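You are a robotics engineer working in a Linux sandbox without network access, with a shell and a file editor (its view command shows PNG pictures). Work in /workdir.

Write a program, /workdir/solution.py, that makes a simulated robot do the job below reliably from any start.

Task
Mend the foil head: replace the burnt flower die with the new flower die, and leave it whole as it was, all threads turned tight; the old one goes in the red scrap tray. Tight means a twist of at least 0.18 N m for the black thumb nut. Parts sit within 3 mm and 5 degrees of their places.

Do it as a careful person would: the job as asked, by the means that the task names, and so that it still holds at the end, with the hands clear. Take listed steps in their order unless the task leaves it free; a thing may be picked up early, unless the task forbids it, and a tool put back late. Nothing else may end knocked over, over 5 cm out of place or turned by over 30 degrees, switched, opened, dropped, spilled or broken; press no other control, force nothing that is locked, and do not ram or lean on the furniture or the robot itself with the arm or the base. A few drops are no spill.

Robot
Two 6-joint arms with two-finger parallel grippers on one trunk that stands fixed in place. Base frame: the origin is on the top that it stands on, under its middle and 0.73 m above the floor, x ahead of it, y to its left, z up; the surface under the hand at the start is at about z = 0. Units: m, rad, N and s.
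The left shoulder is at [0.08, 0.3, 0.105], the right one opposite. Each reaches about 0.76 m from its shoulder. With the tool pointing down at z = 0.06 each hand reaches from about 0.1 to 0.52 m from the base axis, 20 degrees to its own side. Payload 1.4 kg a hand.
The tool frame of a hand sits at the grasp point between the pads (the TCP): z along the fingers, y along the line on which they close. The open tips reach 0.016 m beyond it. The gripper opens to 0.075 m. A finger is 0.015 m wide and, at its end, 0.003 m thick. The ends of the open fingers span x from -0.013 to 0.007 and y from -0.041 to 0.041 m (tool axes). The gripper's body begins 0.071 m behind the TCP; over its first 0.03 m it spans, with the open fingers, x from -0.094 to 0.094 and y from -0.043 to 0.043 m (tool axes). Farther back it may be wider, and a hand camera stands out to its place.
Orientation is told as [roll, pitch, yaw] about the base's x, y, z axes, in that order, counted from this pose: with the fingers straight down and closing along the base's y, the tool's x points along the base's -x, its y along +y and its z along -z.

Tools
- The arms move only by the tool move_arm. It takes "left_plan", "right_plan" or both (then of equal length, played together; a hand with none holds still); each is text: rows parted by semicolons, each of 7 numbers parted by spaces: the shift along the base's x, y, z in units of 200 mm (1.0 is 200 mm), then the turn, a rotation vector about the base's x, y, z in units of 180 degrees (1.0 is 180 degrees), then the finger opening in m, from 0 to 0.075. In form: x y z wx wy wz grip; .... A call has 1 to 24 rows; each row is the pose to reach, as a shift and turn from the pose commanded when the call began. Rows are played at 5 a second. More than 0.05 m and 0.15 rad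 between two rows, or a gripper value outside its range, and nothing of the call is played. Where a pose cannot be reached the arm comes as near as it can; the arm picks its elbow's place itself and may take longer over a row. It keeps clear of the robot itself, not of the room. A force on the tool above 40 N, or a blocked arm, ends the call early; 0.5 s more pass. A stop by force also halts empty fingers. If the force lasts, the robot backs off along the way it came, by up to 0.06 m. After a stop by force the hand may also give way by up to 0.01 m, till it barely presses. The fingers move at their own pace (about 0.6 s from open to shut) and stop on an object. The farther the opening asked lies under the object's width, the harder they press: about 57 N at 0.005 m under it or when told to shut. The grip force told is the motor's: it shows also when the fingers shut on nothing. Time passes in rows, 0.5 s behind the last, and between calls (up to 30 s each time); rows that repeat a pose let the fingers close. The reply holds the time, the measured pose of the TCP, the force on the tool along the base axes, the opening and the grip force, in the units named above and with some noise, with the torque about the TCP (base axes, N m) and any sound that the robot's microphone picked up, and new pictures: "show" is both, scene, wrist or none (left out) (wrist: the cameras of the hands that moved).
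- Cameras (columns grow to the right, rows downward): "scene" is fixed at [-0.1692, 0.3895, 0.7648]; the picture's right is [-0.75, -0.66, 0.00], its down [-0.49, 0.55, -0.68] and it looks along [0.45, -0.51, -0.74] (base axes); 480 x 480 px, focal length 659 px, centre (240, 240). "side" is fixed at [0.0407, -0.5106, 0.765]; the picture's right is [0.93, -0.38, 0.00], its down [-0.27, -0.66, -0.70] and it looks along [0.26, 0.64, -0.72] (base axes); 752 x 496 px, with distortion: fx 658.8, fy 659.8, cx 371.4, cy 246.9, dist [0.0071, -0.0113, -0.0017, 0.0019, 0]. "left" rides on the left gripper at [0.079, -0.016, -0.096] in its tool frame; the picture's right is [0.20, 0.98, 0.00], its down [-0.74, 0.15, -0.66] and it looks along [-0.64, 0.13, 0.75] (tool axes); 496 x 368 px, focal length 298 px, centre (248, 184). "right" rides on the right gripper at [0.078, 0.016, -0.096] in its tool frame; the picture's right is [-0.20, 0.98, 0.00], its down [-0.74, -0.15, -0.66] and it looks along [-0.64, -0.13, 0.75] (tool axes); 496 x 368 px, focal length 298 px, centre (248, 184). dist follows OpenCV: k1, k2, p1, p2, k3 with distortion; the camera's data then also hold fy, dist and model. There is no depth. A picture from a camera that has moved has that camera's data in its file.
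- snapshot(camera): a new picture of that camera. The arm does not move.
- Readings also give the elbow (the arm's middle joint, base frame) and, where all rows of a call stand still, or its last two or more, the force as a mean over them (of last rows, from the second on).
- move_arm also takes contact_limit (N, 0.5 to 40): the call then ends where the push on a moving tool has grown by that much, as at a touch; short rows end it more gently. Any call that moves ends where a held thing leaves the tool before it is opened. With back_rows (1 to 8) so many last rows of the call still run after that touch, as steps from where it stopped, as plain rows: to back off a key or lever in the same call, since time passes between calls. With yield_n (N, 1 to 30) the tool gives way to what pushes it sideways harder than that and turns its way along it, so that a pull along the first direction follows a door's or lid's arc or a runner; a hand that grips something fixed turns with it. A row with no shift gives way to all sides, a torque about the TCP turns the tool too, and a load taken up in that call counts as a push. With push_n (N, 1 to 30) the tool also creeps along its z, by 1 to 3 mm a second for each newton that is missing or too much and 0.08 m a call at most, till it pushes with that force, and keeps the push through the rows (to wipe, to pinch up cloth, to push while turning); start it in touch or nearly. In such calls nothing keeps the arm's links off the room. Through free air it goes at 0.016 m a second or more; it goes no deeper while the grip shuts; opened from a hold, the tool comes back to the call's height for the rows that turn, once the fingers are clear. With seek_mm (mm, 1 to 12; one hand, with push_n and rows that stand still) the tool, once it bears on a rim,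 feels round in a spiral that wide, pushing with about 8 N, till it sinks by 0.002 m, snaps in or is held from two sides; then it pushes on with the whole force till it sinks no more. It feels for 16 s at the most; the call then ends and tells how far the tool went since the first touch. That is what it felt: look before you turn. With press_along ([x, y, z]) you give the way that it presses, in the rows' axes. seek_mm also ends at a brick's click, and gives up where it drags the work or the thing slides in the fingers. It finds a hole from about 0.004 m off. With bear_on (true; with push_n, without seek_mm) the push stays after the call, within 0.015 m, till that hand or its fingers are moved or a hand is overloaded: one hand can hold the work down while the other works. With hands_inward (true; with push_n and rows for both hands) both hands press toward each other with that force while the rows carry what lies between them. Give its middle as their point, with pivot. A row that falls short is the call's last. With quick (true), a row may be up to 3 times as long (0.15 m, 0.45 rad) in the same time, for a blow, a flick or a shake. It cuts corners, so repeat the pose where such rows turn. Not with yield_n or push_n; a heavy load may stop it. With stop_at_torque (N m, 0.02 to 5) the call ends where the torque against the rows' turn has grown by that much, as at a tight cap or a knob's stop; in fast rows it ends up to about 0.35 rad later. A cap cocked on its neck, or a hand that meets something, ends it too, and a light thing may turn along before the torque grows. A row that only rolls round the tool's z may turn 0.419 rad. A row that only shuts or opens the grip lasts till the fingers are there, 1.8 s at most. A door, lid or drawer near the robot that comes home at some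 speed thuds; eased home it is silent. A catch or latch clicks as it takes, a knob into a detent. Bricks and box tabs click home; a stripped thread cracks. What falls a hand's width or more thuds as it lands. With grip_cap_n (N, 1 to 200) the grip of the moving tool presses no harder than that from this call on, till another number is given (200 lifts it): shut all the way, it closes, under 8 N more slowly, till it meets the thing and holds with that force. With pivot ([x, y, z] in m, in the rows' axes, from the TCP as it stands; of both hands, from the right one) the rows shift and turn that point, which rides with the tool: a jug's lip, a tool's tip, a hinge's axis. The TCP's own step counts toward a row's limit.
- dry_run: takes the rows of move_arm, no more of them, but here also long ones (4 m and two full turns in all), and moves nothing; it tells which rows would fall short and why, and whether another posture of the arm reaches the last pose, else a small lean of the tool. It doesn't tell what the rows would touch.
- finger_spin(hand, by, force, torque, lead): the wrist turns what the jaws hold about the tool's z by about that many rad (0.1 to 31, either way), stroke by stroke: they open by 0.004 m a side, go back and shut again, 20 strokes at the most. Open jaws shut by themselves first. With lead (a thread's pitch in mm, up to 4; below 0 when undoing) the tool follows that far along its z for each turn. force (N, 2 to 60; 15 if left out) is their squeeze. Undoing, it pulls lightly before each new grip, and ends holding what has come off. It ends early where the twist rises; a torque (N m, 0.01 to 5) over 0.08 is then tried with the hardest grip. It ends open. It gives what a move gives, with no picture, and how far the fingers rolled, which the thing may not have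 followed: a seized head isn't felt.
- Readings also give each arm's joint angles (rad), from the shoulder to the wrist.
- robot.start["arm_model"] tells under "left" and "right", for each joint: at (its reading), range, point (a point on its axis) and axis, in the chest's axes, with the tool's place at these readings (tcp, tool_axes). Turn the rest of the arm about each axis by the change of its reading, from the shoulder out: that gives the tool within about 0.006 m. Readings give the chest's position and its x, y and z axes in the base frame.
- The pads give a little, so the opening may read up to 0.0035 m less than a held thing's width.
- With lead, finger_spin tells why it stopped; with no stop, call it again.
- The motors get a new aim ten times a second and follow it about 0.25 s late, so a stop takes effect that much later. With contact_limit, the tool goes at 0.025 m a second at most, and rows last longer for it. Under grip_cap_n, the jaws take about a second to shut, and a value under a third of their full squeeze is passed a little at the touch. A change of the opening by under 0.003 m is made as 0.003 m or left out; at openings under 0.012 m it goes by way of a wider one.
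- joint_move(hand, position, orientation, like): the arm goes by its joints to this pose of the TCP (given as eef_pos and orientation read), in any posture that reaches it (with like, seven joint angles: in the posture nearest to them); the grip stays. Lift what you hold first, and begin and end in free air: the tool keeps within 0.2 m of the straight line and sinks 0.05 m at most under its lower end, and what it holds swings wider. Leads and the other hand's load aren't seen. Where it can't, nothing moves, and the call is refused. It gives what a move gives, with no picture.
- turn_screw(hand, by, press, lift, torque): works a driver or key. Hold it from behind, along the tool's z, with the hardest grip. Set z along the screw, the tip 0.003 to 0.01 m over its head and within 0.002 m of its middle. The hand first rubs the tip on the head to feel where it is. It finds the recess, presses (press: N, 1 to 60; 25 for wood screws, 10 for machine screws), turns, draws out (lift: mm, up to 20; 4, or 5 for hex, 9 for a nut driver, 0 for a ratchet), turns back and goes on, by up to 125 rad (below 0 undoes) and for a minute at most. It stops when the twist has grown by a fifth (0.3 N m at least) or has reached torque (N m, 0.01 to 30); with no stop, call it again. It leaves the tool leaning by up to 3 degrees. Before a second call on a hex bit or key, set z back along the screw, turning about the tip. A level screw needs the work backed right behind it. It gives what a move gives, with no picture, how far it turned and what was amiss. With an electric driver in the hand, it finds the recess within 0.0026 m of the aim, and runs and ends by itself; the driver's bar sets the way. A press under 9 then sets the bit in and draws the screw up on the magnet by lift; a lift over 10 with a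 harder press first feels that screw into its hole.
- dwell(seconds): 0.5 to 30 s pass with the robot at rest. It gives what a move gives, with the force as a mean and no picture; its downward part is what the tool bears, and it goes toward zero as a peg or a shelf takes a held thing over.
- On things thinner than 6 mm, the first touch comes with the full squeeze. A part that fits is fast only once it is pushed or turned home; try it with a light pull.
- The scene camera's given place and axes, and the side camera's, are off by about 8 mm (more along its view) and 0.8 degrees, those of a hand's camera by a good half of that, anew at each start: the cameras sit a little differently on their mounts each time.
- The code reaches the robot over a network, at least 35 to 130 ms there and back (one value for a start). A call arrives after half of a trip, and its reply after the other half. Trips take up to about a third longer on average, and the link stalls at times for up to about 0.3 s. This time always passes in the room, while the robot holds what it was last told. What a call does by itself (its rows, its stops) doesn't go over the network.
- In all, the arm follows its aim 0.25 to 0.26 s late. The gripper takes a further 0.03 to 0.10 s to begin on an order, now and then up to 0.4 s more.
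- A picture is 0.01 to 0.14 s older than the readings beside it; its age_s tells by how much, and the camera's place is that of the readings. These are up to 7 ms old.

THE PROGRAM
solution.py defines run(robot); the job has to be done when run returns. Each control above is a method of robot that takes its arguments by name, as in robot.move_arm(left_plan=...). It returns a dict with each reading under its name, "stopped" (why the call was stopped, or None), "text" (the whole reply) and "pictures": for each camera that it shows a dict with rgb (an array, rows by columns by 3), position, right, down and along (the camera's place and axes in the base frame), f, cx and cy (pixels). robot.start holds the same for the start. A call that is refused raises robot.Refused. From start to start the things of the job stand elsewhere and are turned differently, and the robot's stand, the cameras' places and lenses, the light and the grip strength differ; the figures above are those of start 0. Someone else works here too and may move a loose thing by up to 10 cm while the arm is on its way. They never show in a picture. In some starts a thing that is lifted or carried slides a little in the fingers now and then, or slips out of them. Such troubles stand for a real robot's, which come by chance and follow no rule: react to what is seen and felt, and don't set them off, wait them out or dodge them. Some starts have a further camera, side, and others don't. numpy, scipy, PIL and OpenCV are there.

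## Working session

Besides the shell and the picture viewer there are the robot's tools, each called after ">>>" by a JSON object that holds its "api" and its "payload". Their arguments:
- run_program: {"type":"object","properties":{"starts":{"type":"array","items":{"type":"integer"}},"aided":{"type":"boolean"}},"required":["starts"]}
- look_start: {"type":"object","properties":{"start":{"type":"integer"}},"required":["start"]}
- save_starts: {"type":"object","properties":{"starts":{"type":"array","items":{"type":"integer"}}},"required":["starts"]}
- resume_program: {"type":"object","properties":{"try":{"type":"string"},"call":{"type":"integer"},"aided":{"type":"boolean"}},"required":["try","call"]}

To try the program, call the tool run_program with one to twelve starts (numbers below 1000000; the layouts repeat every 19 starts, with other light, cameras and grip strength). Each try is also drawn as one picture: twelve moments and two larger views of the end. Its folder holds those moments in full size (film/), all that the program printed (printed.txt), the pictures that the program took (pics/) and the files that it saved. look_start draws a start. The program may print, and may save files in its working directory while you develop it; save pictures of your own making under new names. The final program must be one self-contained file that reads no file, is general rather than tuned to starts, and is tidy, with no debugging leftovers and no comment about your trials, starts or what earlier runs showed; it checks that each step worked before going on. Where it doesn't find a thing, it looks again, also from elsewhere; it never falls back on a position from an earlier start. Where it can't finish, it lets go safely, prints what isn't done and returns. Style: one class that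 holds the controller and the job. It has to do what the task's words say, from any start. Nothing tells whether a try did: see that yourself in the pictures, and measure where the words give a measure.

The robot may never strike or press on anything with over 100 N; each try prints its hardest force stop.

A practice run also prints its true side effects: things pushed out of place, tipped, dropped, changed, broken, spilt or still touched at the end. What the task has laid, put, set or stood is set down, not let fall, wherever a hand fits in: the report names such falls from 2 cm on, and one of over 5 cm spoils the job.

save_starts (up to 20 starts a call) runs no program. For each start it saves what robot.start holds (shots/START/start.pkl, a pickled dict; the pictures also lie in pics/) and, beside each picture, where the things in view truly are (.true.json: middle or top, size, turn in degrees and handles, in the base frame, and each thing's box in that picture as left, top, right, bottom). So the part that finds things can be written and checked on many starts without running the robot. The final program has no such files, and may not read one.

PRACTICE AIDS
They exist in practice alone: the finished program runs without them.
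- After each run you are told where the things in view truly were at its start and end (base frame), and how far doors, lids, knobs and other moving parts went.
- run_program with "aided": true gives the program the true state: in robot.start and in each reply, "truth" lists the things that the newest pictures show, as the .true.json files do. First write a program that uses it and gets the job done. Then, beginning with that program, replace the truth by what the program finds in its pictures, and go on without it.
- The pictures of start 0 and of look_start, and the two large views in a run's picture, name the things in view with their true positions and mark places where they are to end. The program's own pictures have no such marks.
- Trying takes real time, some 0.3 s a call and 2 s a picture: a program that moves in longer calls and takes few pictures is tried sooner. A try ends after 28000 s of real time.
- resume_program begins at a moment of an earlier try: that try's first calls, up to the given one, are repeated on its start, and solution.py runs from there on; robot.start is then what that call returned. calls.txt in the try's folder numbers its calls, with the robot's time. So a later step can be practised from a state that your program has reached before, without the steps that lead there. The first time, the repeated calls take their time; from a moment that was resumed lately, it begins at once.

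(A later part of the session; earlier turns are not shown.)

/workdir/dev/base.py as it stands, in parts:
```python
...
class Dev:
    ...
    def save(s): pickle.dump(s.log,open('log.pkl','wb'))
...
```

View /tmp/m.png

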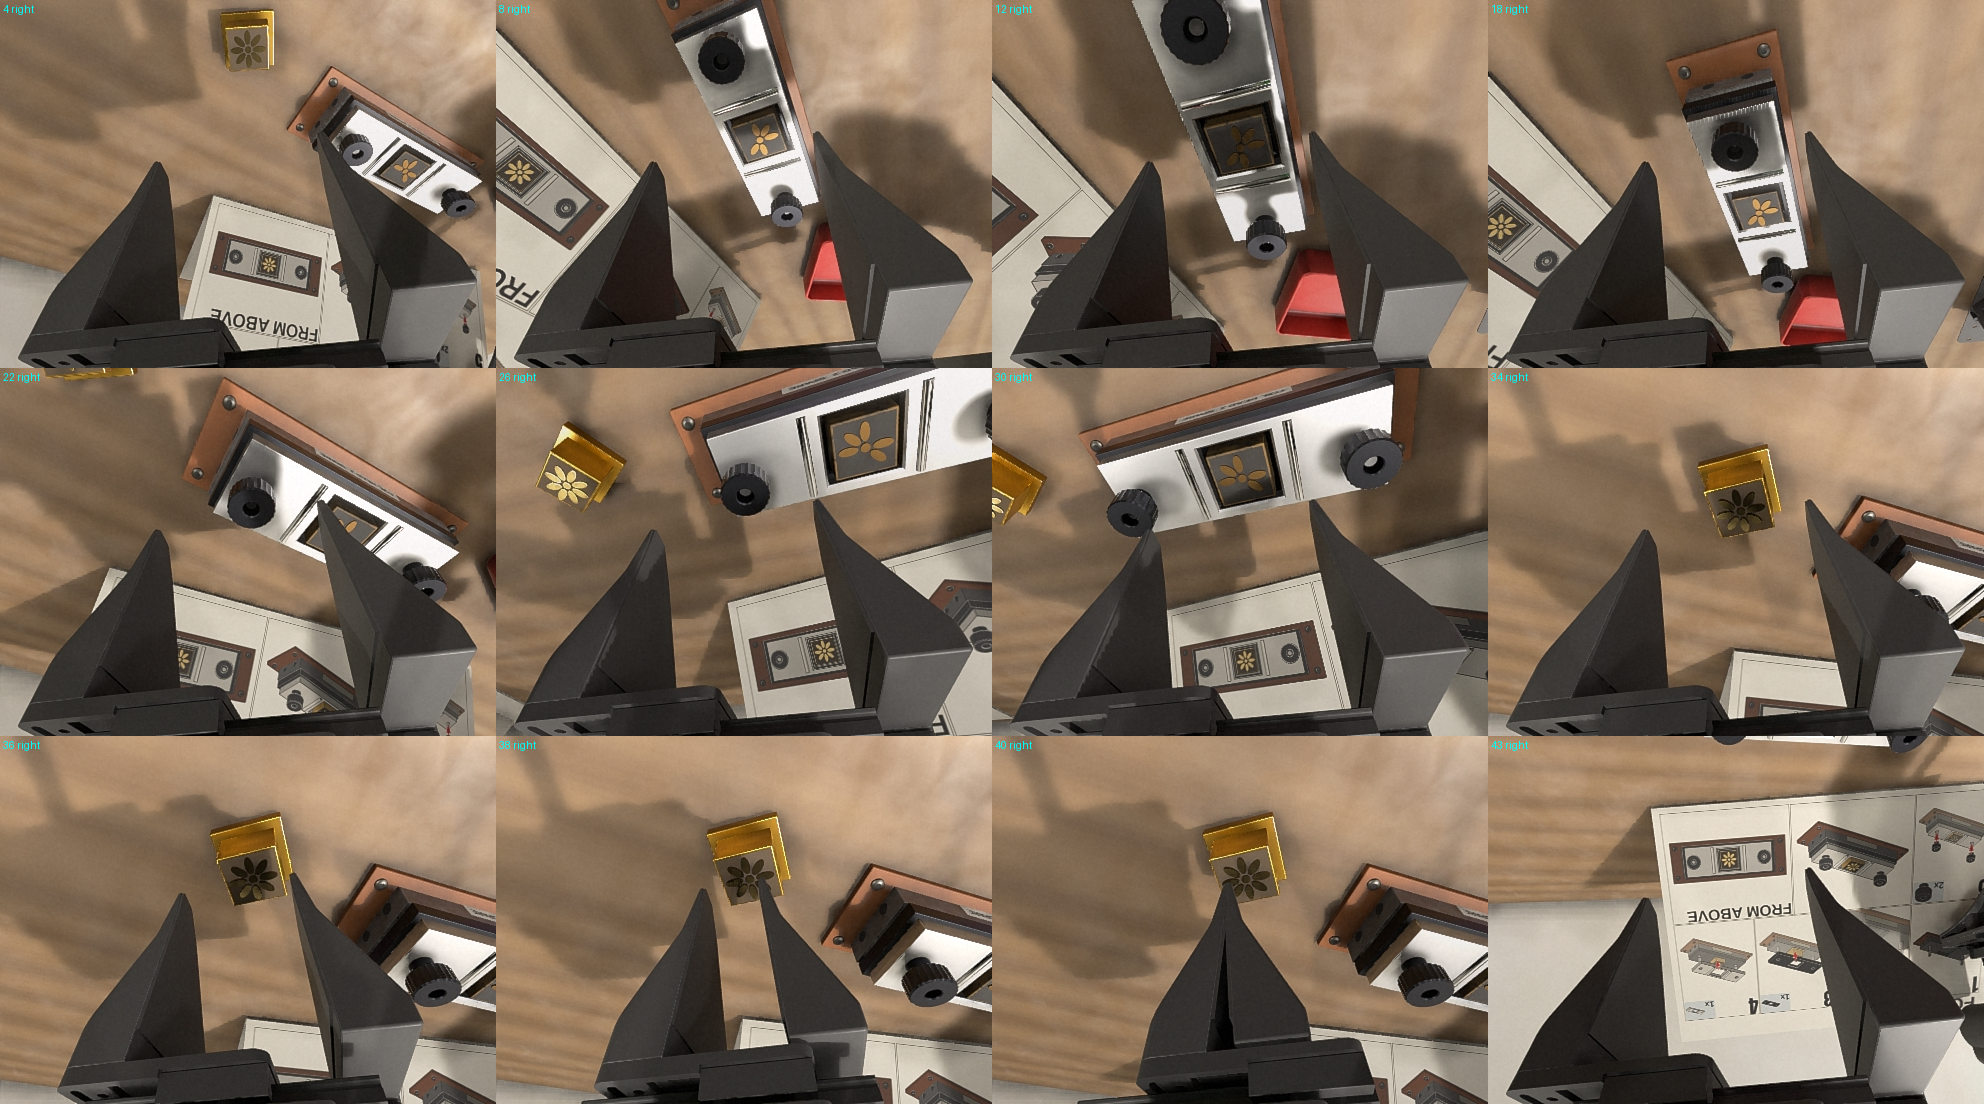

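```bash
cd /workdir; python3 - <<'E'
import pickle
log=pickle.load(open('runs/002_start0/log.pkl','rb'))
for i in (2,3,5,7,9,31):
    n,k,o=log[i]
    print(i,[l for l in o['text'].split('\n') if not l.startswith(('left_','chest','right_eef','right_or','right_w','right_t','right_f'))])
print(log[2][2].keys())
for i,(n,k,o) in enumerate(log):
    t=o.get('truth')
    if t: print(i,[(x['centre'],x['yaw']) for x in t if 'nut' in x['name']])
print(log[4][2]['pictures']['right'].keys())
E
head -12 runs/002_start0/calls.txt | cut -c1-200
```

```text
2 ['t: 3.3', 'right_joint angles: [0.496, 0.211, 0.0, 1.414, 1.52, 1.557, -0.145]', 'right_elbow: [0.126, -0.2639, 0.363]', 'right hand out of reach, approached as far as the arm can: row 6 (row 6: joint 4 at its end (1 is at the shoulder); short by 0.027 m and 0.122 rad)', "right joints allow a turn about the tool's z of: [2.269, -1.92]"]
3 ['t: 4.3', 'right_joint angles: [0.576, 0.241, 0.0, 1.379, 1.524, 1.562, -0.195]', 'right_elbow: [0.129, -0.255, 0.3609]', 'right hand out of reach, approached as far as the arm can: row 2 (row 2: joint 4 at its end (1 is at the shoulder); short by 0.024 m and 0.14 rad)', "right joints allow a turn about the tool's z of: [2.443, -1.92]"]
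5 ['t: 5.9', 'right_joint angles: [0.892, 0.564, 0.0, 1.044, 1.52, 1.567, -0.496]', 'right_elbow: [0.161, -0.174, 0.3281]', 'right hand out of reach, approached as far as the arm can: row 5 (row 5: joint 4 at its end (1 is at the shoulder); short by 0.01 m and 0.052 rad)', "right joints allow a turn about the tool's z of: [0.175, -1.571]"]
7 ['t: 7.5', 'right_joint angles: [0.925, 0.616, 0.0, 0.981, 1.527, 1.573, -0.545]', 'right_elbow: [0.1641, -0.1619, 0.3199]', 'right hand out of reach, approached as far as the arm can: row 1 (row 1: joint 4 at its end (1 is at the shoulder); short by 0.009 m and 0.035 rad)', "right joints allow a turn about the tool's z of: [0.175, -1.396]"]
9 ['t: 8.6', 'right_joint angles: [0.972, 0.705, 0.0, 0.988, 1.449, 1.573, -0.597]', 'right_elbow: [0.168, -0.1418, 0.3059]', "right joints allow a turn about the tool's z of: [2.793, -1.396]"]
31 ['t: 25.1', 'right_joint angles: [0.562, 0.23, 0.0, 1.813, 1.119, 1.567, 0.089]', 'right_elbow: [0.128, -0.2568, 0.362]', "right joints allow a turn about the tool's z of: [2.094, -2.094]"]
dict_keys(['stopped', 'text', 't', 'left_eef_pos', 'left_orientation', 'left_wrist_force', 'left_torque', 'left_finger_gap', 'left_finger_force', 'left_joint angles', 'left_elbow', 'right_eef_pos', 'right_orientation', 'right_wrist_force', 'right_torque', 'right_finger_gap', 'right_finger_force', 'right_joint angles', 'right_elbow', 'right hand out of reach, approached as far as the arm can', "right joints allow a turn about the tool's z of", 'chest position', 'chest axes', 'truth', 'pictures'])
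0 [([0.31, 0.084, 0.055], -90.0), ([0.31, -0.044, 0.055], -90.0)]
1 [([0.31, 0.084, 0.055], -90.0), ([0.31, -0.044, 0.055], -90.0)]
2 [([0.31, 0.084, 0.055], -90.0), ([0.31, -0.044, 0.055], -90.0)]
3 [([0.31, 0.084, 0.055], -90.0), ([0.31, -0.044, 0.055], -90.0)]
4 [([0.31, 0.084, 0.055], -90.0), ([0.31, -0.044, 0.055], -90.0)]
5 [([0.31, 0.084, 0.055], -90.0), ([0.31, -0.044, 0.055], -90.0)]
6 [([0.31, 0.084, 0.055], -90.0), ([0.31, -0.044, 0.055], -90.0)]
7 [([0.31, 0.084, 0.055], -90.0), ([0.31, -0.044, 0.055], -90.0)]
8 [([0.31, 0.084, 0.055], -90.0), ([0.31, -0.044, 0.055], -90.0)]
9 [([0.31, 0.084, 0.055], -90.0), ([0.31, -0.044, 0.055], -90.0)]
10 [([0.31, 0.084, 0.055], -90.0), ([0.31, -0.044, 0.055], -90.0)]
11 [([0.31, 0.084, 0.055], -90.0), ([0.31, -0.044, 0.055], -90.0)]
12 [([0.31, 0.084, 0.055], -90.0), ([0.31, -0.044, 0.055], -90.0)]
13 [([0.31, 0.084, 0.055], -90.0), ([0.31, -0.044, 0.055], -90.0)]
14 [([0.31, 0.084, 0.055], -90.0), ([0.31, -0.044, 0.055], -90.0)]
15 [([0.31, 0.084, 0.055], -90.0), ([0.31, -0.044, 0.055], -90.0)]
16 [([0.31, 0.084, 0.055], -90.0), ([0.31, -0.044, 0.055], -90.0)]
17 [([0.31, 0.084, 0.055], -90.0), ([0.31, -0.044, 0.055], -90.0)]
18 [([0.31, 0.084, 0.055], -90.0), ([0.31, -0.044, 0.055], -90.0)]
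19 [([0.31, 0.084, 0.055], -90.0), ([0.31, -0.044, 0.055], -90.0)]
20 [([0.31, 0.084, 0.055], -90.0), ([0.31, -0.044, 0.055], -90.0)]
21 [([0.31, 0.084, 0.055], -90.0), ([0.31, -0.044, 0.055], -90.0)]
22 [([0.31, 0.084, 0.055], -90.0), ([0.31, -0.044, 0.055], -90.0)]
23 [([0.31, 0.084, 0.055], -90.0), ([0.31, -0.044, 0.055], -90.0)]
24 [([0.31, 0.084, 0.055], -90.0), ([0.31, -0.044, 0.055], -90.0)]
25 [([0.31, 0.084, 0.055], -90.0), ([0.31, -0.044, 0.055], -90.0)]
26 [([0.31, 0.084, 0.055], -90.0), ([0.31, -0.044, 0.055], -90.0)]
27 [([0.31, 0.084, 0.055], -90.0), ([0.31, -0.044, 0.055], -90.0)]
28 [([0.31, 0.084, 0.055], -90.0), ([0.31, -0.044, 0.055], -90.0)]
29 [([0.31, 0.084, 0.055], -90.0), ([0.31, -0.044, 0.055], -90.0)]
30 [([0.31, 0.084, 0.055], -90.0), ([0.31, -0.044, 0.055], -90.0)]
31 [([0.31, 0.084, 0.055], -90.0), ([0.31, -0.044, 0.055], -37.0)]
32 [([0.31, 0.084, 0.055], -90.0), ([0.31, -0.044, 0.055], -37.0)]
33 [([0.31, 0.084, 0.055], -90.0), ([0.31, -0.044, 0.055], -37.0)]
34 [([0.31, 0.084, 0.055], -90.0), ([0.31, -0.044, 0.055], -37.0)]
35 [([0.31, 0.084, 0.055], -90.0), ([0.31, -0.044, 0.055], -37.0)]
36 [([0.31, 0.084, 0.055], -90.0), ([0.31, -0.044, 0.055], -37.0)]
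37 [([0.31, 0.084, 0.055], -90.0), ([0.31, -0.044, 0.055], -37.0)]
38 [([0.31, 0.084, 0.055], -90.0), ([0.31, -0.044, 0.055], -37.0)]
39 [([0.31, 0.084, 0.055], -90.0), ([0.31, -0.044, 0.055], -37.0)]
40 [([0.31, 0.084, 0.055], -90.0), ([0.31, -0.044, 0.055], -37.0)]
41 [([0.31, 0.084, 0.055], -90.0), ([0.31, -0.044, 0.055], -37.0)]
42 [([0.31, 0.084, 0.055], -90.0), ([0.31, -0.044, 0.055], -37.0)]
43 [([0.31, 0.084, 0.055], -90.0), ([0.31, -0.044, 0.055], -37.0)]
dict_keys(['position', 'right', 'down', 'along', 'f', 'cx', 'cy', 'age_s', 'rgb'])
1 1.4 s move_arm
2 3.3 s move_arm
3 4.3 s move_arm
4 4.3 s snapshot
5 5.9 s move_arm
6 6.7 s move_arm
7 7.5 s move_arm
8 7.6 s snapshot
9 8.6 s move_arm
10 9.4 s move_arm
11 10.2 s move_arm
12 10.3 s snapshot
```

```bash
cd /workdir; cat > dev/zoom.py <<'E'
import sys,pickle,numpy as np
from PIL import Image,ImageDraw
def zoom(rgb,box,sc,gamma=0.7,grid=20):
    a=(255*(rgb/255.)**gamma).astype(np.uint8)
    im=Image.fromarray(a).crop(box).resize(((box[2]-box[0])*sc,(box[3]-box[1])*sc),Image.BICUBIC)
    d=ImageDraw.Draw(im)
    if grid:
        for x in range((box[0]//grid+1)*grid,box[2],grid):
            X=(x-box[0]+.5)*sc; d.line([(X,0),(X,8)],fill=(0,255,255)); d.text((X+2,8),str(x),fill=(0,255,255))
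        for y in range((box[1]//grid+1)*grid,box[3],grid):
            Y=(y-box[1]+.5)*sc; d.line([(0,Y),(8,Y)],fill=(0,255,255)); d.text((10,Y-5),str(y),fill=(0,255,255))
    return im
if __name__=='__main__':
    log=pickle.load(open(f'{sys.argv[1]}/log.pkl','rb'))
    p=list(log[int(sys.argv[2])][2]['pictures'].values())[0]
    zoom(p['rgb'],eval(sys.argv[3]),int(sys.argv[4])).save(sys.argv[5] if len(sys.argv)>5 else '/tmp/z.png')
E
python3 dev/zoom.py runs/002_start0 22 "(170,0,490,240)" 4 /tmp/z.png; python3 dev/zoom.py runs/002_start0 34 "(190,60,496,290)" 4 /tmp/z2.png
```

```text
(no output)
```

View /tmp/z.png

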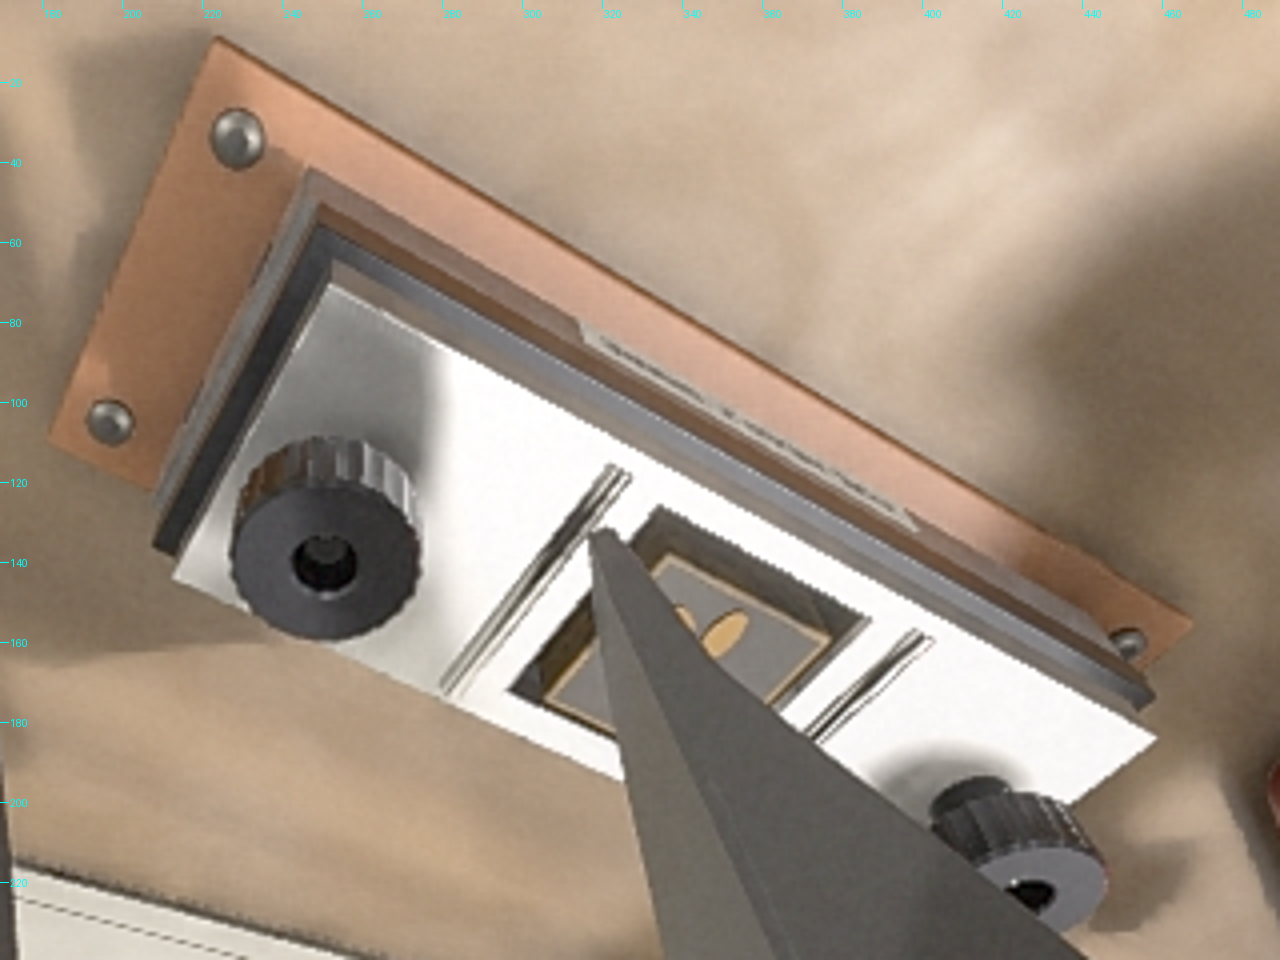

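View /tmp/z2.png

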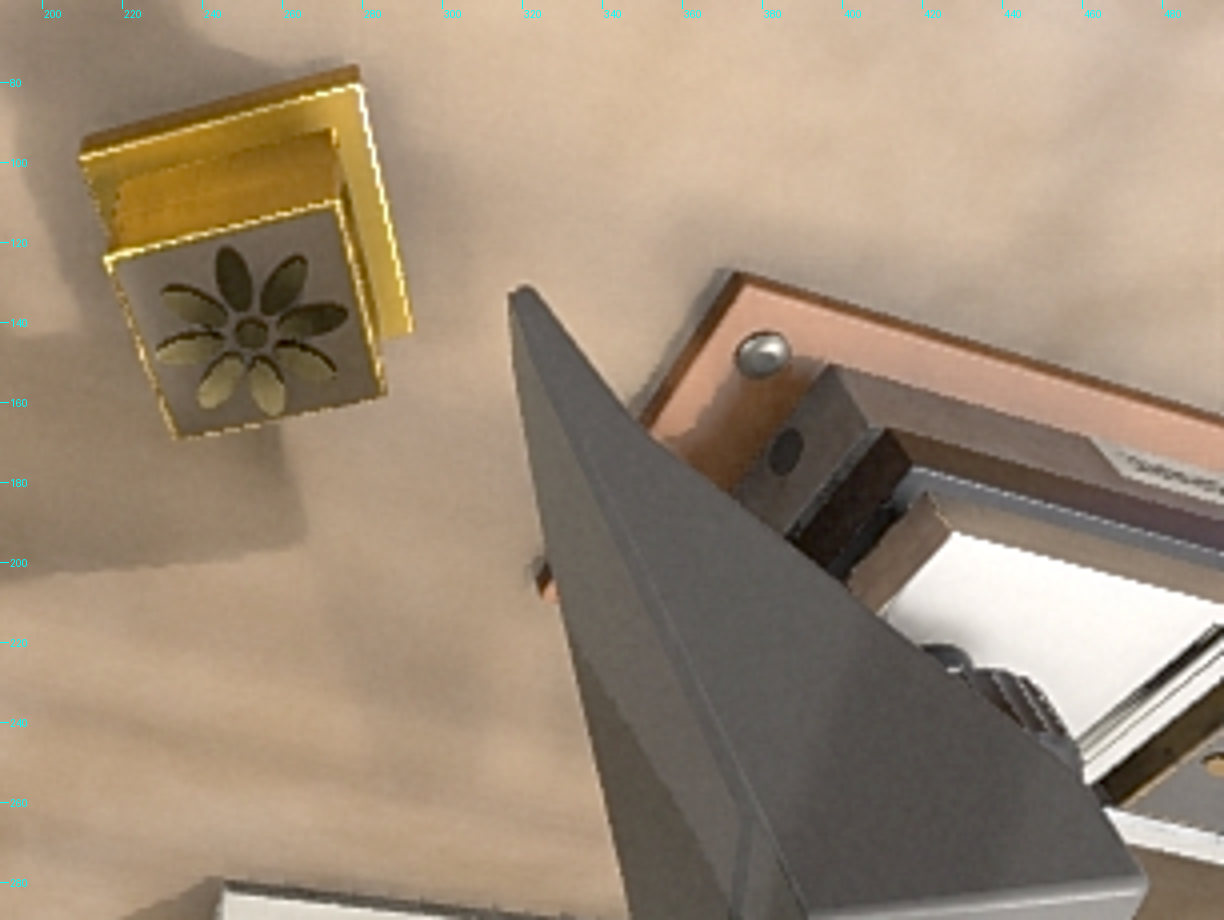

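```bash
cd /workdir; cat > dev/kin.py <<'E'
import numpy as np
from scipy.spatial.transform import Rotation as Rot
R0=np.diag([-1.,1,-1])
def rpy(o): return Rot.from_euler('xyz',o).as_matrix()@R0
def down(yaw,roll=0,pitch=0): return rpy([roll,pitch,np.radians(yaw)])
J=[0,1,3,4,5,6]
class Kin:
    def __init__(s,start,h):
        m=start['arm_model'][h]; c=np.array(start['chest position'])
        s.at=np.array(m['at'])[J]; s.rng=np.array(m['range'])[J]; s.pt=np.array(m['point'])[J]+c; s.ax=np.array(m['axis'])[J]
        s.ax/=np.linalg.norm(s.ax,axis=1)[:,None]
        s.tcp=np.array(m['tcp'])+c; s.R=np.array(m['tool_axes']).T
    def fk(s,q):
        R=np.eye(3);t=np.zeros(3);A=[];P=[]
        for i in range(6):
            A.append(R@s.ax[i]);P.append(R@s.pt[i]+t)
            r=Rot.from_rotvec(s.ax[i]*(q[i]-s.at[i])).as_matrix()
            t=t+R@(s.pt[i]-r@s.pt[i]);R=R@r
        p=R@s.tcp+t;A=np.array(A);P=np.array(P)
        return p,R@s.R,np.vstack([np.cross(A,p-P).T,A.T]),P
    def ik(s,p,R,q=None):
        q=s.at.copy() if q is None else q.copy()
        for i in range(60):
            a,B,Jc,_=s.fk(q)
            e=np.r_[p-a,Rot.from_matrix(R@B.T).as_rotvec()*.2];Jc=Jc*np.array([1,1,1,.2,.2,.2])[:,None]
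            if np.linalg.norm(e)<1e-5:break
            d=np.linalg.solve(Jc.T@Jc+1e-5*np.eye(6),Jc.T@e);d*=min(1,.4/abs(d).max())
            q=np.clip(q+d,s.rng[:,0],s.rng[:,1])
        return q,np.linalg.norm(e)
E
python3 - <<'E'
import sys;sys.path.insert(0,'dev')
from kin import *
import pickle
log=pickle.load(open('runs/002_start0/log.pkl','rb'))
k=Kin(log[0][2],'right')
for i in (1,7,11,21,25,33,42):
    o=log[i][2];p,R,_,_=k.fk(np.array(o['right_joint angles'])[J])
    print(np.round((p-o['right_eef_pos'])*1e3,1),np.round(np.degrees(Rot.from_matrix(R@rpy(o['right_orientation']).T).as_rotvec()),2))
for yaw in (0,45,90):
  print('yaw rel',yaw)
  for r in np.arange(0.10,0.56,0.03):
    ok=[z for z in np.arange(0.01,0.3,0.005) if k.ik(np.array([0.06+r,-0.3,z]),down(yaw))[1]<1e-4]
    print('  r %.2f'%r,(round(ok[0],3),round(ok[-1],3)) if ok else None,end=';')
  print()
E
```

```text
[ 0.1 -0.4  0.7] [-0.02 -0.04 -0.  ]
[ 0.1 -0.6  0.7] [-0.01 -0.06 -0.06]
[ 0.1 -0.6  0.1] [-0.11 -0.05 -0.  ]
[ 0.3 -0.   0.6] [ 0.1  -0.13 -0.  ]
[0.3 0.1 0.4] [ 0.04 -0.11 -0.  ]
[-0.7 -0.5 -0.1] [-0.18  0.05  0.06]
[-0.4 -0.2 -0.4] [0.02 0.07 0.11]
yaw rel 0
  r 0.10 (np.float64(0.01), np.float64(0.15));  r 0.13 (np.float64(0.01), np.float64(0.16));  r 0.16 (np.float64(0.01), np.float64(0.17));  r 0.19 (np.float64(0.01), np.float64(0.175));  r 0.22 (np.float64(0.01), np.float64(0.18));  r 0.25 (np.float64(0.01), np.float64(0.175));  r 0.28 (np.float64(0.01), np.float64(0.17));  r 0.31 (np.float64(0.01), np.float64(0.165));  r 0.34 (np.float64(0.01), np.float64(0.15));  r 0.37 (np.float64(0.01), np.float64(0.135));  r 0.40 (np.float64(0.01), np.float64(0.11));  r 0.43 (np.float64(0.01), np.float64(0.08));  r 0.46 (np.float64(0.01), np.float64(0.03));  r 0.49 None;  r 0.52 None;  r 0.55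 None;
yaw rel 45
  r 0.10 (np.float64(0.01), np.float64(0.14));  r 0.13 (np.float64(0.01), np.float64(0.155));  r 0.16 (np.float64(0.01), np.float64(0.165));  r 0.19 (np.float64(0.01), np.float64(0.175));  r 0.22 (np.float64(0.01), np.float64(0.175));  r 0.25 (np.float64(0.01), np.float64(0.175));  r 0.28 (np.float64(0.01), np.float64(0.175));  r 0.31 (np.float64(0.01), np.float64(0.165));  r 0.34 (np.float64(0.01), np.float64(0.155));  r 0.37 (np.float64(0.01), np.float64(0.14));  r 0.40 (np.float64(0.01), np.float64(0.12));  r 0.43 (np.float64(0.01), np.float64(0.09));  r 0.46 (np.float64(0.01), np.float64(0.05));  r 0.49 None;  r 0.52 None;  r 0.55 None;
yaw rel 90
  r 0.10 (np.float64(0.01), np.float64(0.125));  r 0.13 (np.float64(0.01), np.float64(0.145));  r 0.16 (np.float64(0.01), np.float64(0.16));  r 0.19 (np.float64(0.01), np.float64(0.17));  r 0.22 (np.float64(0.01), np.float64(0.175));  r 0.25 (np.float64(0.01), np.float64(0.18));  r 0.28 (np.float64(0.01), np.float64(0.175));  r 0.31 (np.float64(0.01), np.float64(0.175));  r 0.34 (np.float64(0.01), np.float64(0.165));  r 0.37 (np.float64(0.01), np.float64(0.155));  r 0.40 (np.float64(0.01), np.float64(0.14));  r 0.43 (np.float64(0.01), np.float64(0.12));  r 0.46 (np.float64(0.01), np.float64(0.09));  r 0.49 (np.float64(0.01), np.float64(0.05));  r 0.52 None;  r 0.55 None;
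```

```bash
cd /workdir; python3 - <<'E'
import sys;sys.path.insert(0,'dev')
from kin import *
import pickle
from scipy.optimize import least_squares
log=pickle.load(open('runs/002_start0/log.pkl','rb'))
p=log[22][2]['pictures']['right']
Rc=np.array([p['right'],p['down'],p['along']]).T;tc=p['position']
def px(X,Y): return np.array([170+X/4-.5,Y/4-.5])
def proj(P,x):
    R=Rot.from_rotvec(x[:3]).as_matrix()@Rc;t=tc+x[3:]
    c=(np.array(P)-t)@R
    return c[...,:2]/c[...,2:]*p['f']+[p['cx']-.5,p['cy']-.5]
H=np.array([.31,.02,0])
pts=[((-.026,-.078,.044),(331,284)),((-.026,.078,.044),(1158,738)),((.026,-.078,.044),(171,577)),((0,-.064,.066),(325,562)),((0,.064,.066),(1029,895)),((.029,-.082,.034),(152,545)),((-.029,-.082,.034),(322,224)),((-.029,.082,.034),(1153,703)),((-.026,-.078,.034),(332,260))]
P=np.array([a for a,b in pts])+H;U=np.array([px(*b) for a,b in pts])
r=least_squares(lambda x:(proj(P,x)-U).ravel(),np.zeros(6))
print(np.degrees(r.x[:3]),r.x[3:]*1e3,r.fun.round(1))
def back(uv,z):
    R=Rot.from_rotvec(r.x[:3]).as_matrix()@Rc;t=tc+r.x[3:]
    d=R@np.r_[(px(*uv)-[p['cx']-.5,p['cy']-.5])/p['f'],1]
    return ((t+d*(z-t[2])/d[2]-H)*1e3).round(1)
for n,uv,z in [('plate',(218,41),.004),('plate',(48,438),.004),('plate',(1194,624),.004),('plate0',(218,35),.0),('screw',(238,140),.005),('screw',(111,423),.005),('screw',(1127,646),.005),('block',(309,167),.004),('win',(660,506),.044),('win',(871,619),.044),('win',(508,690),.044),('die',(670,552),.047),('die',(832,639),.047),('die',(543,704),.047),('rib',(622,472),.046),('rib',(452,692),.046),('rib',(926,637),.046),('nut',(231,560),.066),('nut',(419,565),.066),('hole',(294,562),.066),('hole',(356,562),.066),('lab',(577,317),.01),('lab',(900,510),.01)]:
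    print(n,back(uv,z))
E
```

```text
[-3.11181248  0.97082028 -3.87496343] [-4.40798271  7.18514859  8.18682475] [ 0.1 -0.6 -0.7  0.1  0.8  0.2  0.3 -0.2 -1.1  1.   0.2  1.2 -0.9 -0.1
  1.  -0.9  0.4 -0.5]
plate [ -36.8 -104.3    4. ]
plate [  35.  -104.9    4. ]
plate [-36.8 104.4   4. ]
plate0 [ -36.8 -104.7    0. ]
screw [-26.4 -95.9   5. ]
screw [ 26.2 -95.9   5. ]
screw [-27.4  96.7   5. ]
block [-27.9 -84.4   4. ]
win [-20.6 -19.9  44. ]
win [-20.8  20.8  44. ]
win [ 18.5 -20.6  44. ]
die [-16.3 -15.4  47. ]
die [-16.1  16.   47. ]
die [ 16.4 -15.5  47. ]
rib [-23. -29.  46.]
rib [ 22.2 -29.3  46. ]
rib [-23.1  29.   46. ]
nut [  6.1 -75.2  66. ]
nut [ -5.5 -52.9  66. ]
hole [  2.2 -67.7  66. ]
hole [ -1.8 -60.5  66. ]
lab [-30.  -36.1  10. ]
lab [-29.2  33.9  10. ]
```

```bash
cd /workdir; python3 - <<'E'
import sys;sys.path.insert(0,'dev')
from zoom import *
log=pickle.load(open('runs/002_start0/log.pkl','rb'))
W=Image.new('RGB',(496*3,250*3*2))
for j,i in enumerate((34,38)):
    W.paste(zoom(log[i][2]['pictures']['right']['rgb'],(0,118,496,368),3,0.5),(0,750*j))
W.save('/tmp/z.png')
E
```

```text
(no output)
```

View /tmp/z.png

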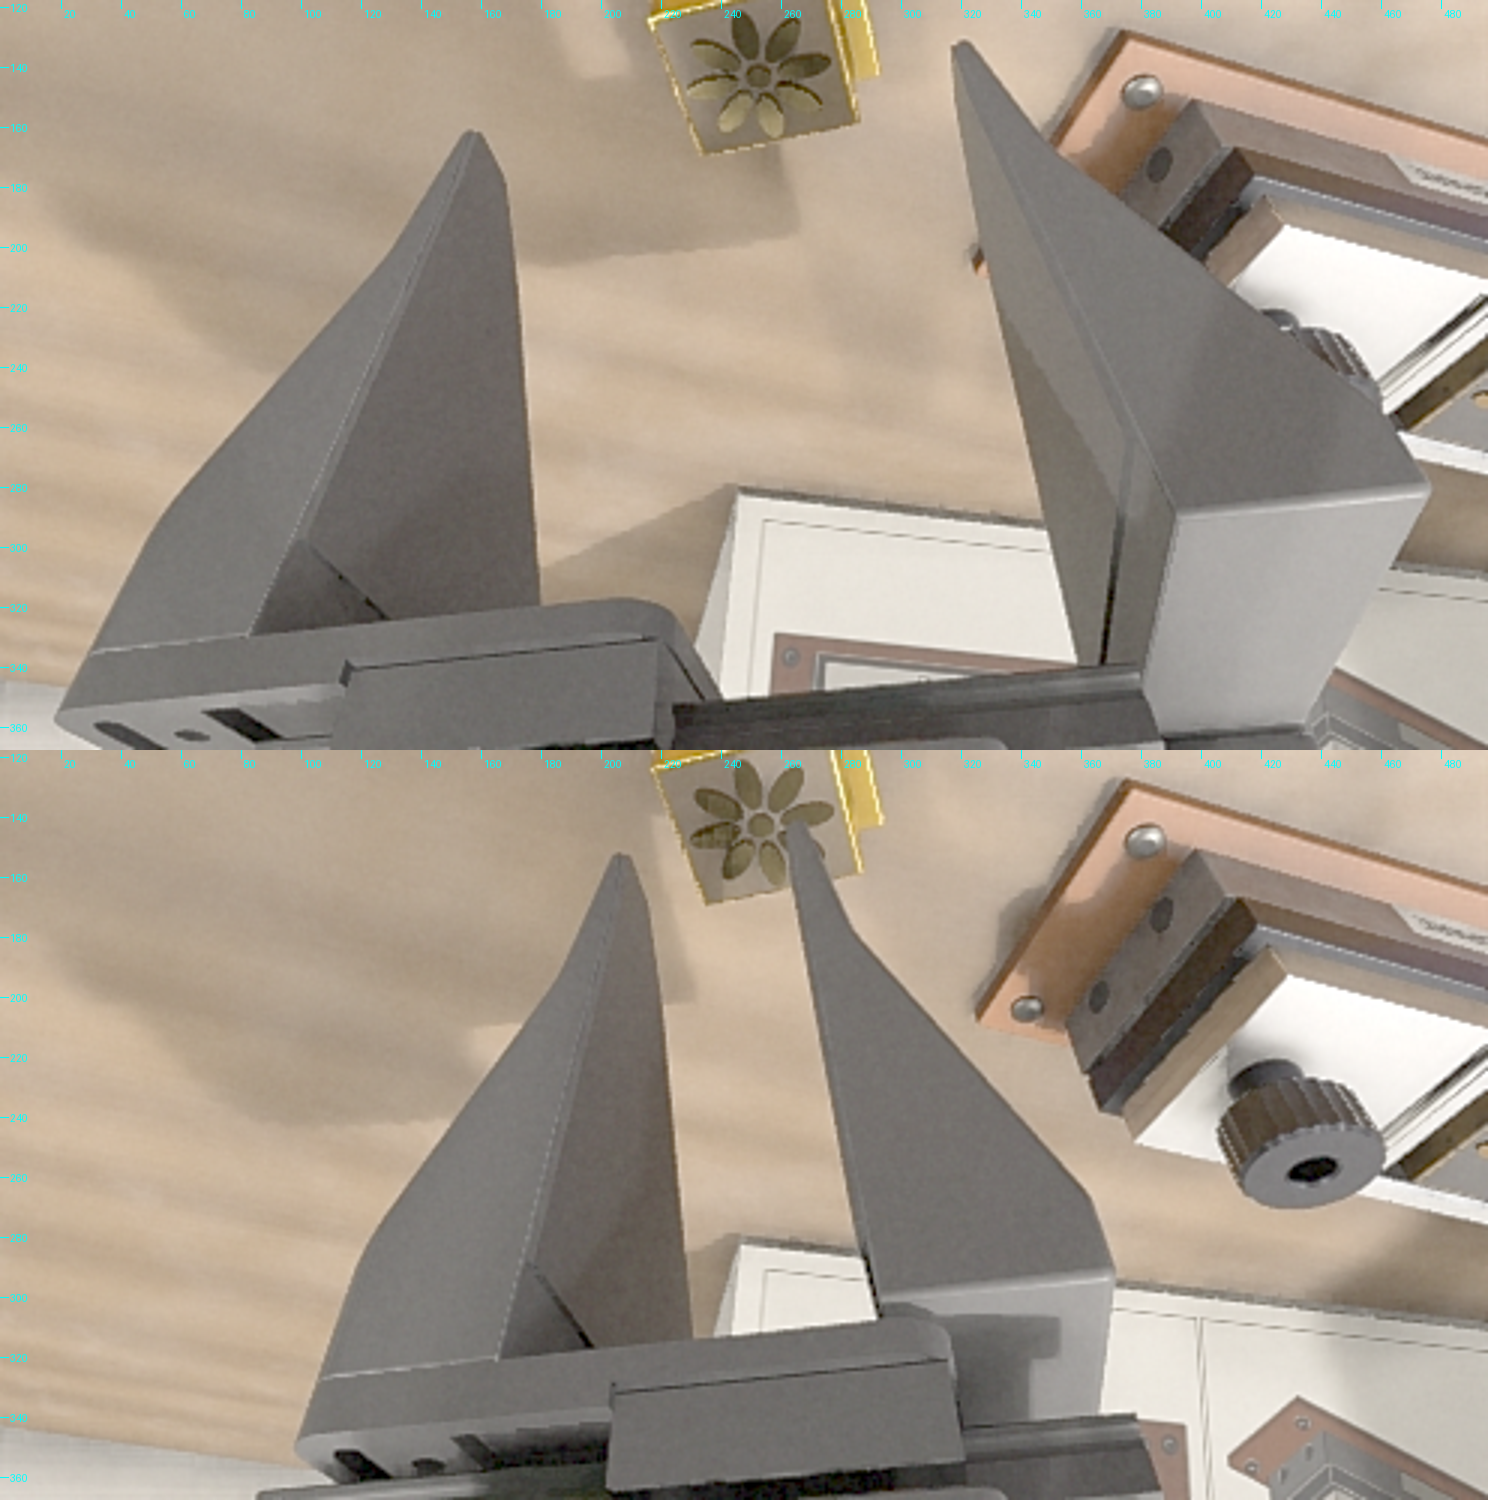

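```bash
cd /workdir; python3 - <<'E'
import sys;sys.path.insert(0,'dev')
from kin import *
import pickle
log=pickle.load(open('runs/002_start0/log.pkl','rb'))
for h in ('left','right'):
  for s in (0,1,2):
    o=pickle.load(open(f'shots/{s}/start.pkl','rb'));p=o['pictures'][h]
    R=rpy(o[h+'_orientation']);print(h,((p['position']-o[h+'_eef_pos'])@R).round(4),(R.T@np.array([p['right'],p['down'],p['along']]).T).T.round(3).tolist(),p['f'],p['rgb'].shape,p.get('dist'))
for s in range(19):
    o=pickle.load(open(f'shots/{s}/start.pkl','rb'))
    print(s,[(c,p['f'],p['rgb'].shape[:2],'dist' in p) for c,p in o['pictures'].items()])
o=log[33][2];p=log[34][2]['pictures']['right'];R=rpy(o['right_orientation'])
tc=(p['position']-o['right_eef_pos'])@R;Rc=R.T@np.array([p['right'],p['down'],p['along']]).T
def ray(X,Y):
    u=X/3-.5;v=(Y%750)/3-.5+118
    d=Rc@np.array([(u-247.5)/p['f'],(v-183.5)/p['f'],1]);return d/np.linalg.norm(d)
def tri(a,b,sg):
    A=np.zeros((3,3));B=np.zeros(3)
    for uv,g in((a,.075),(b,.0251)):
        d=ray(*uv);M=np.eye(3)-np.outer(d,d);A+=M;B+=M@(tc-[0,sg*g/2,0])
    return (np.linalg.solve(A,B)*1e3).round(1)
for n,a,b,sg in [('tipL',(473,130),(621,853),-1),('farL',(506,184),(648,905),-1),('baseL in',(248,635),(497,1359),-1),('baseL out',(92,654),(322,1379),-1),('kneeL',(165,512),(368,1243),-1),('bendL',(390,252),(560,975),-1),('bodyL',(55,715),(296,1445),-1),('notch',(345,662),(614,1384),-1),('tipR',(962,40),(797,817),1),('baseR in',(1176,515),(868,1293),1),('baseR out',(1430,486),(1115,1270),1),('kneeR',(1395,425),(1088,1192),1),('bendR',(1055,150),(855,930),1)]:
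    print(n,tri(a,b,sg))
E
```

```text
left [ 0.0789 -0.0168 -0.0954] [[0.204, 0.979, -0.001], [-0.739, 0.153, -0.656], [-0.642, 0.134, 0.755]] 298.3 (368, 496, 3) None
left [ 0.0789 -0.0167 -0.0959] [[0.205, 0.979, 0.0], [-0.739, 0.155, -0.656], [-0.642, 0.134, 0.755]] 298.3 (368, 496, 3) None
left [ 0.0787 -0.0163 -0.0958] [[0.201, 0.979, 0.0], [-0.738, 0.152, -0.657], [-0.644, 0.132, 0.754]] 298.3 (368, 496, 3) None
right [ 0.0789  0.0166 -0.0962] [[-0.203, 0.979, -0.0], [-0.74, -0.153, -0.655], [-0.642, -0.132, 0.755]] 298.3 (368, 496, 3) None
right [ 0.0786  0.0169 -0.0965] [[-0.201, 0.98, 0.0], [-0.739, -0.152, -0.657], [-0.643, -0.132, 0.754]] 298.3 (368, 496, 3) None
right [ 0.0796  0.0171 -0.095 ] [[-0.204, 0.979, 0.0], [-0.738, -0.154, -0.657], [-0.643, -0.134, 0.754]] 298.3 (368, 496, 3) None
0 [('scene', 659.4, (480, 480), False), ('right', 298.3, (368, 496), False), ('left', 298.3, (368, 496), False), ('side', 658.8, (496, 752), True)]
1 [('scene', 582.6, (480, 480), False), ('right', 298.3, (368, 496), False), ('left', 298.3, (368, 496), False), ('side', 664.2, (496, 752), True)]
2 [('scene', 659.4, (480, 480), False), ('right', 298.3, (368, 496), False), ('left', 298.3, (368, 496), False), ('side', 509.7, (496, 752), True)]
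3 [('scene', 614.1, (480, 480), False), ('right', 298.3, (368, 496), False), ('left', 298.3, (368, 496), False), ('side', 664.2, (496, 752), True)]
4 [('scene', 659.4, (480, 480), False), ('right', 298.3, (368, 496), False), ('left', 298.3, (368, 496), False), ('side', 645.9, (496, 752), True)]
5 [('scene', 480.8, (480, 480), False), ('right', 298.3, (368, 496), False), ('left', 298.3, (368, 496), False), ('side', 664.2, (496, 752), True)]
6 [('scene', 659.4, (480, 480), False), ('right', 298.3, (368, 496), False), ('left', 298.3, (368, 496), False), ('side', 482.8, (496, 752), True)]
7 [('scene', 605.4, (480, 480), False), ('right', 298.3, (368, 496), False), ('left', 298.3, (368, 496), False), ('side', 663.1, (496, 752), True)]
8 [('scene', 659.4, (480, 480), False), ('right', 298.3, (368, 496), False), ('left', 298.3, (368, 496), False), ('side', 664.2, (496, 752), True)]
9 [('scene', 593.7, (480, 480), False), ('right', 298.3, (368, 496), False), ('left', 298.3, (368, 496), False), ('side', 664.2, (496, 752), True)]
10 [('scene', 659.4, (480, 480), False), ('right', 298.3, (368, 496), False), ('left', 298.3, (368, 496), False), ('side', 664.2, (496, 752), True)]
11 [('scene', 659.4, (480, 480), False), ('right', 298.3, (368, 496), False), ('left', 298.3, (368, 496), False), ('side', 664.2, (496, 752), True)]
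12 [('scene', 649.7, (480, 480), False), ('right', 298.3, (368, 496), False), ('left', 298.3, (368, 496), False), ('side', 664.2, (496, 752), True)]
13 [('scene', 659.4, (480, 480), False), ('right', 298.3, (368, 496), False), ('left', 298.3, (368, 496), False), ('side', 664.2, (496, 752), True)]
14 [('scene', 521.8, (480, 480), False), ('right', 298.3, (368, 496), False), ('left', 298.3, (368, 496), False), ('side', 502.9, (496, 752), True)]
15 [('scene', 468.0, (480, 480), False), ('right', 298.3, (368, 496), False), ('left', 298.3, (368, 496), False), ('side', 559.4, (496, 752), True)]
16 [('scene', 542.9, (480, 480), False), ('right', 298.3, (368, 496), False), ('left', 298.3, (368, 496), False), ('side', 549.6, (496, 752), True)]
17 [('scene', 490.7, (480, 480), False), ('right', 298.3, (368, 496), False), ('left', 298.3, (368, 496), False), ('side', 595.3, (496, 752), True)]
18 [('scene', 659.4, (480, 480), False), ('right', 298.3, (368, 496), False), ('left', 298.3, (368, 496), False), ('side', 664.2, (496, 752), True)]
tipL [ 2.5 -5.9 20.2]
farL [-8.1 -4.3 19.1]
baseL in [  3.2  -8.9 -59.6]
baseL out [  0.9 -27.8 -58.8]
kneeL [  0.1 -28.7 -43.3]
bendL [  2.6 -11.6  -6.9]
bodyL [  1.3 -27.9 -64.6]
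notch [  4.1   2.9 -63.2]
tipR [ 3.4 -2.7 20.2]
baseR in [  6.    0.2 -58.4]
baseR out [  2.7  21.2 -56.7]
kneeR [  5.   20.5 -51.3]
bendR [ 3.6  3.6 -8.4]
```

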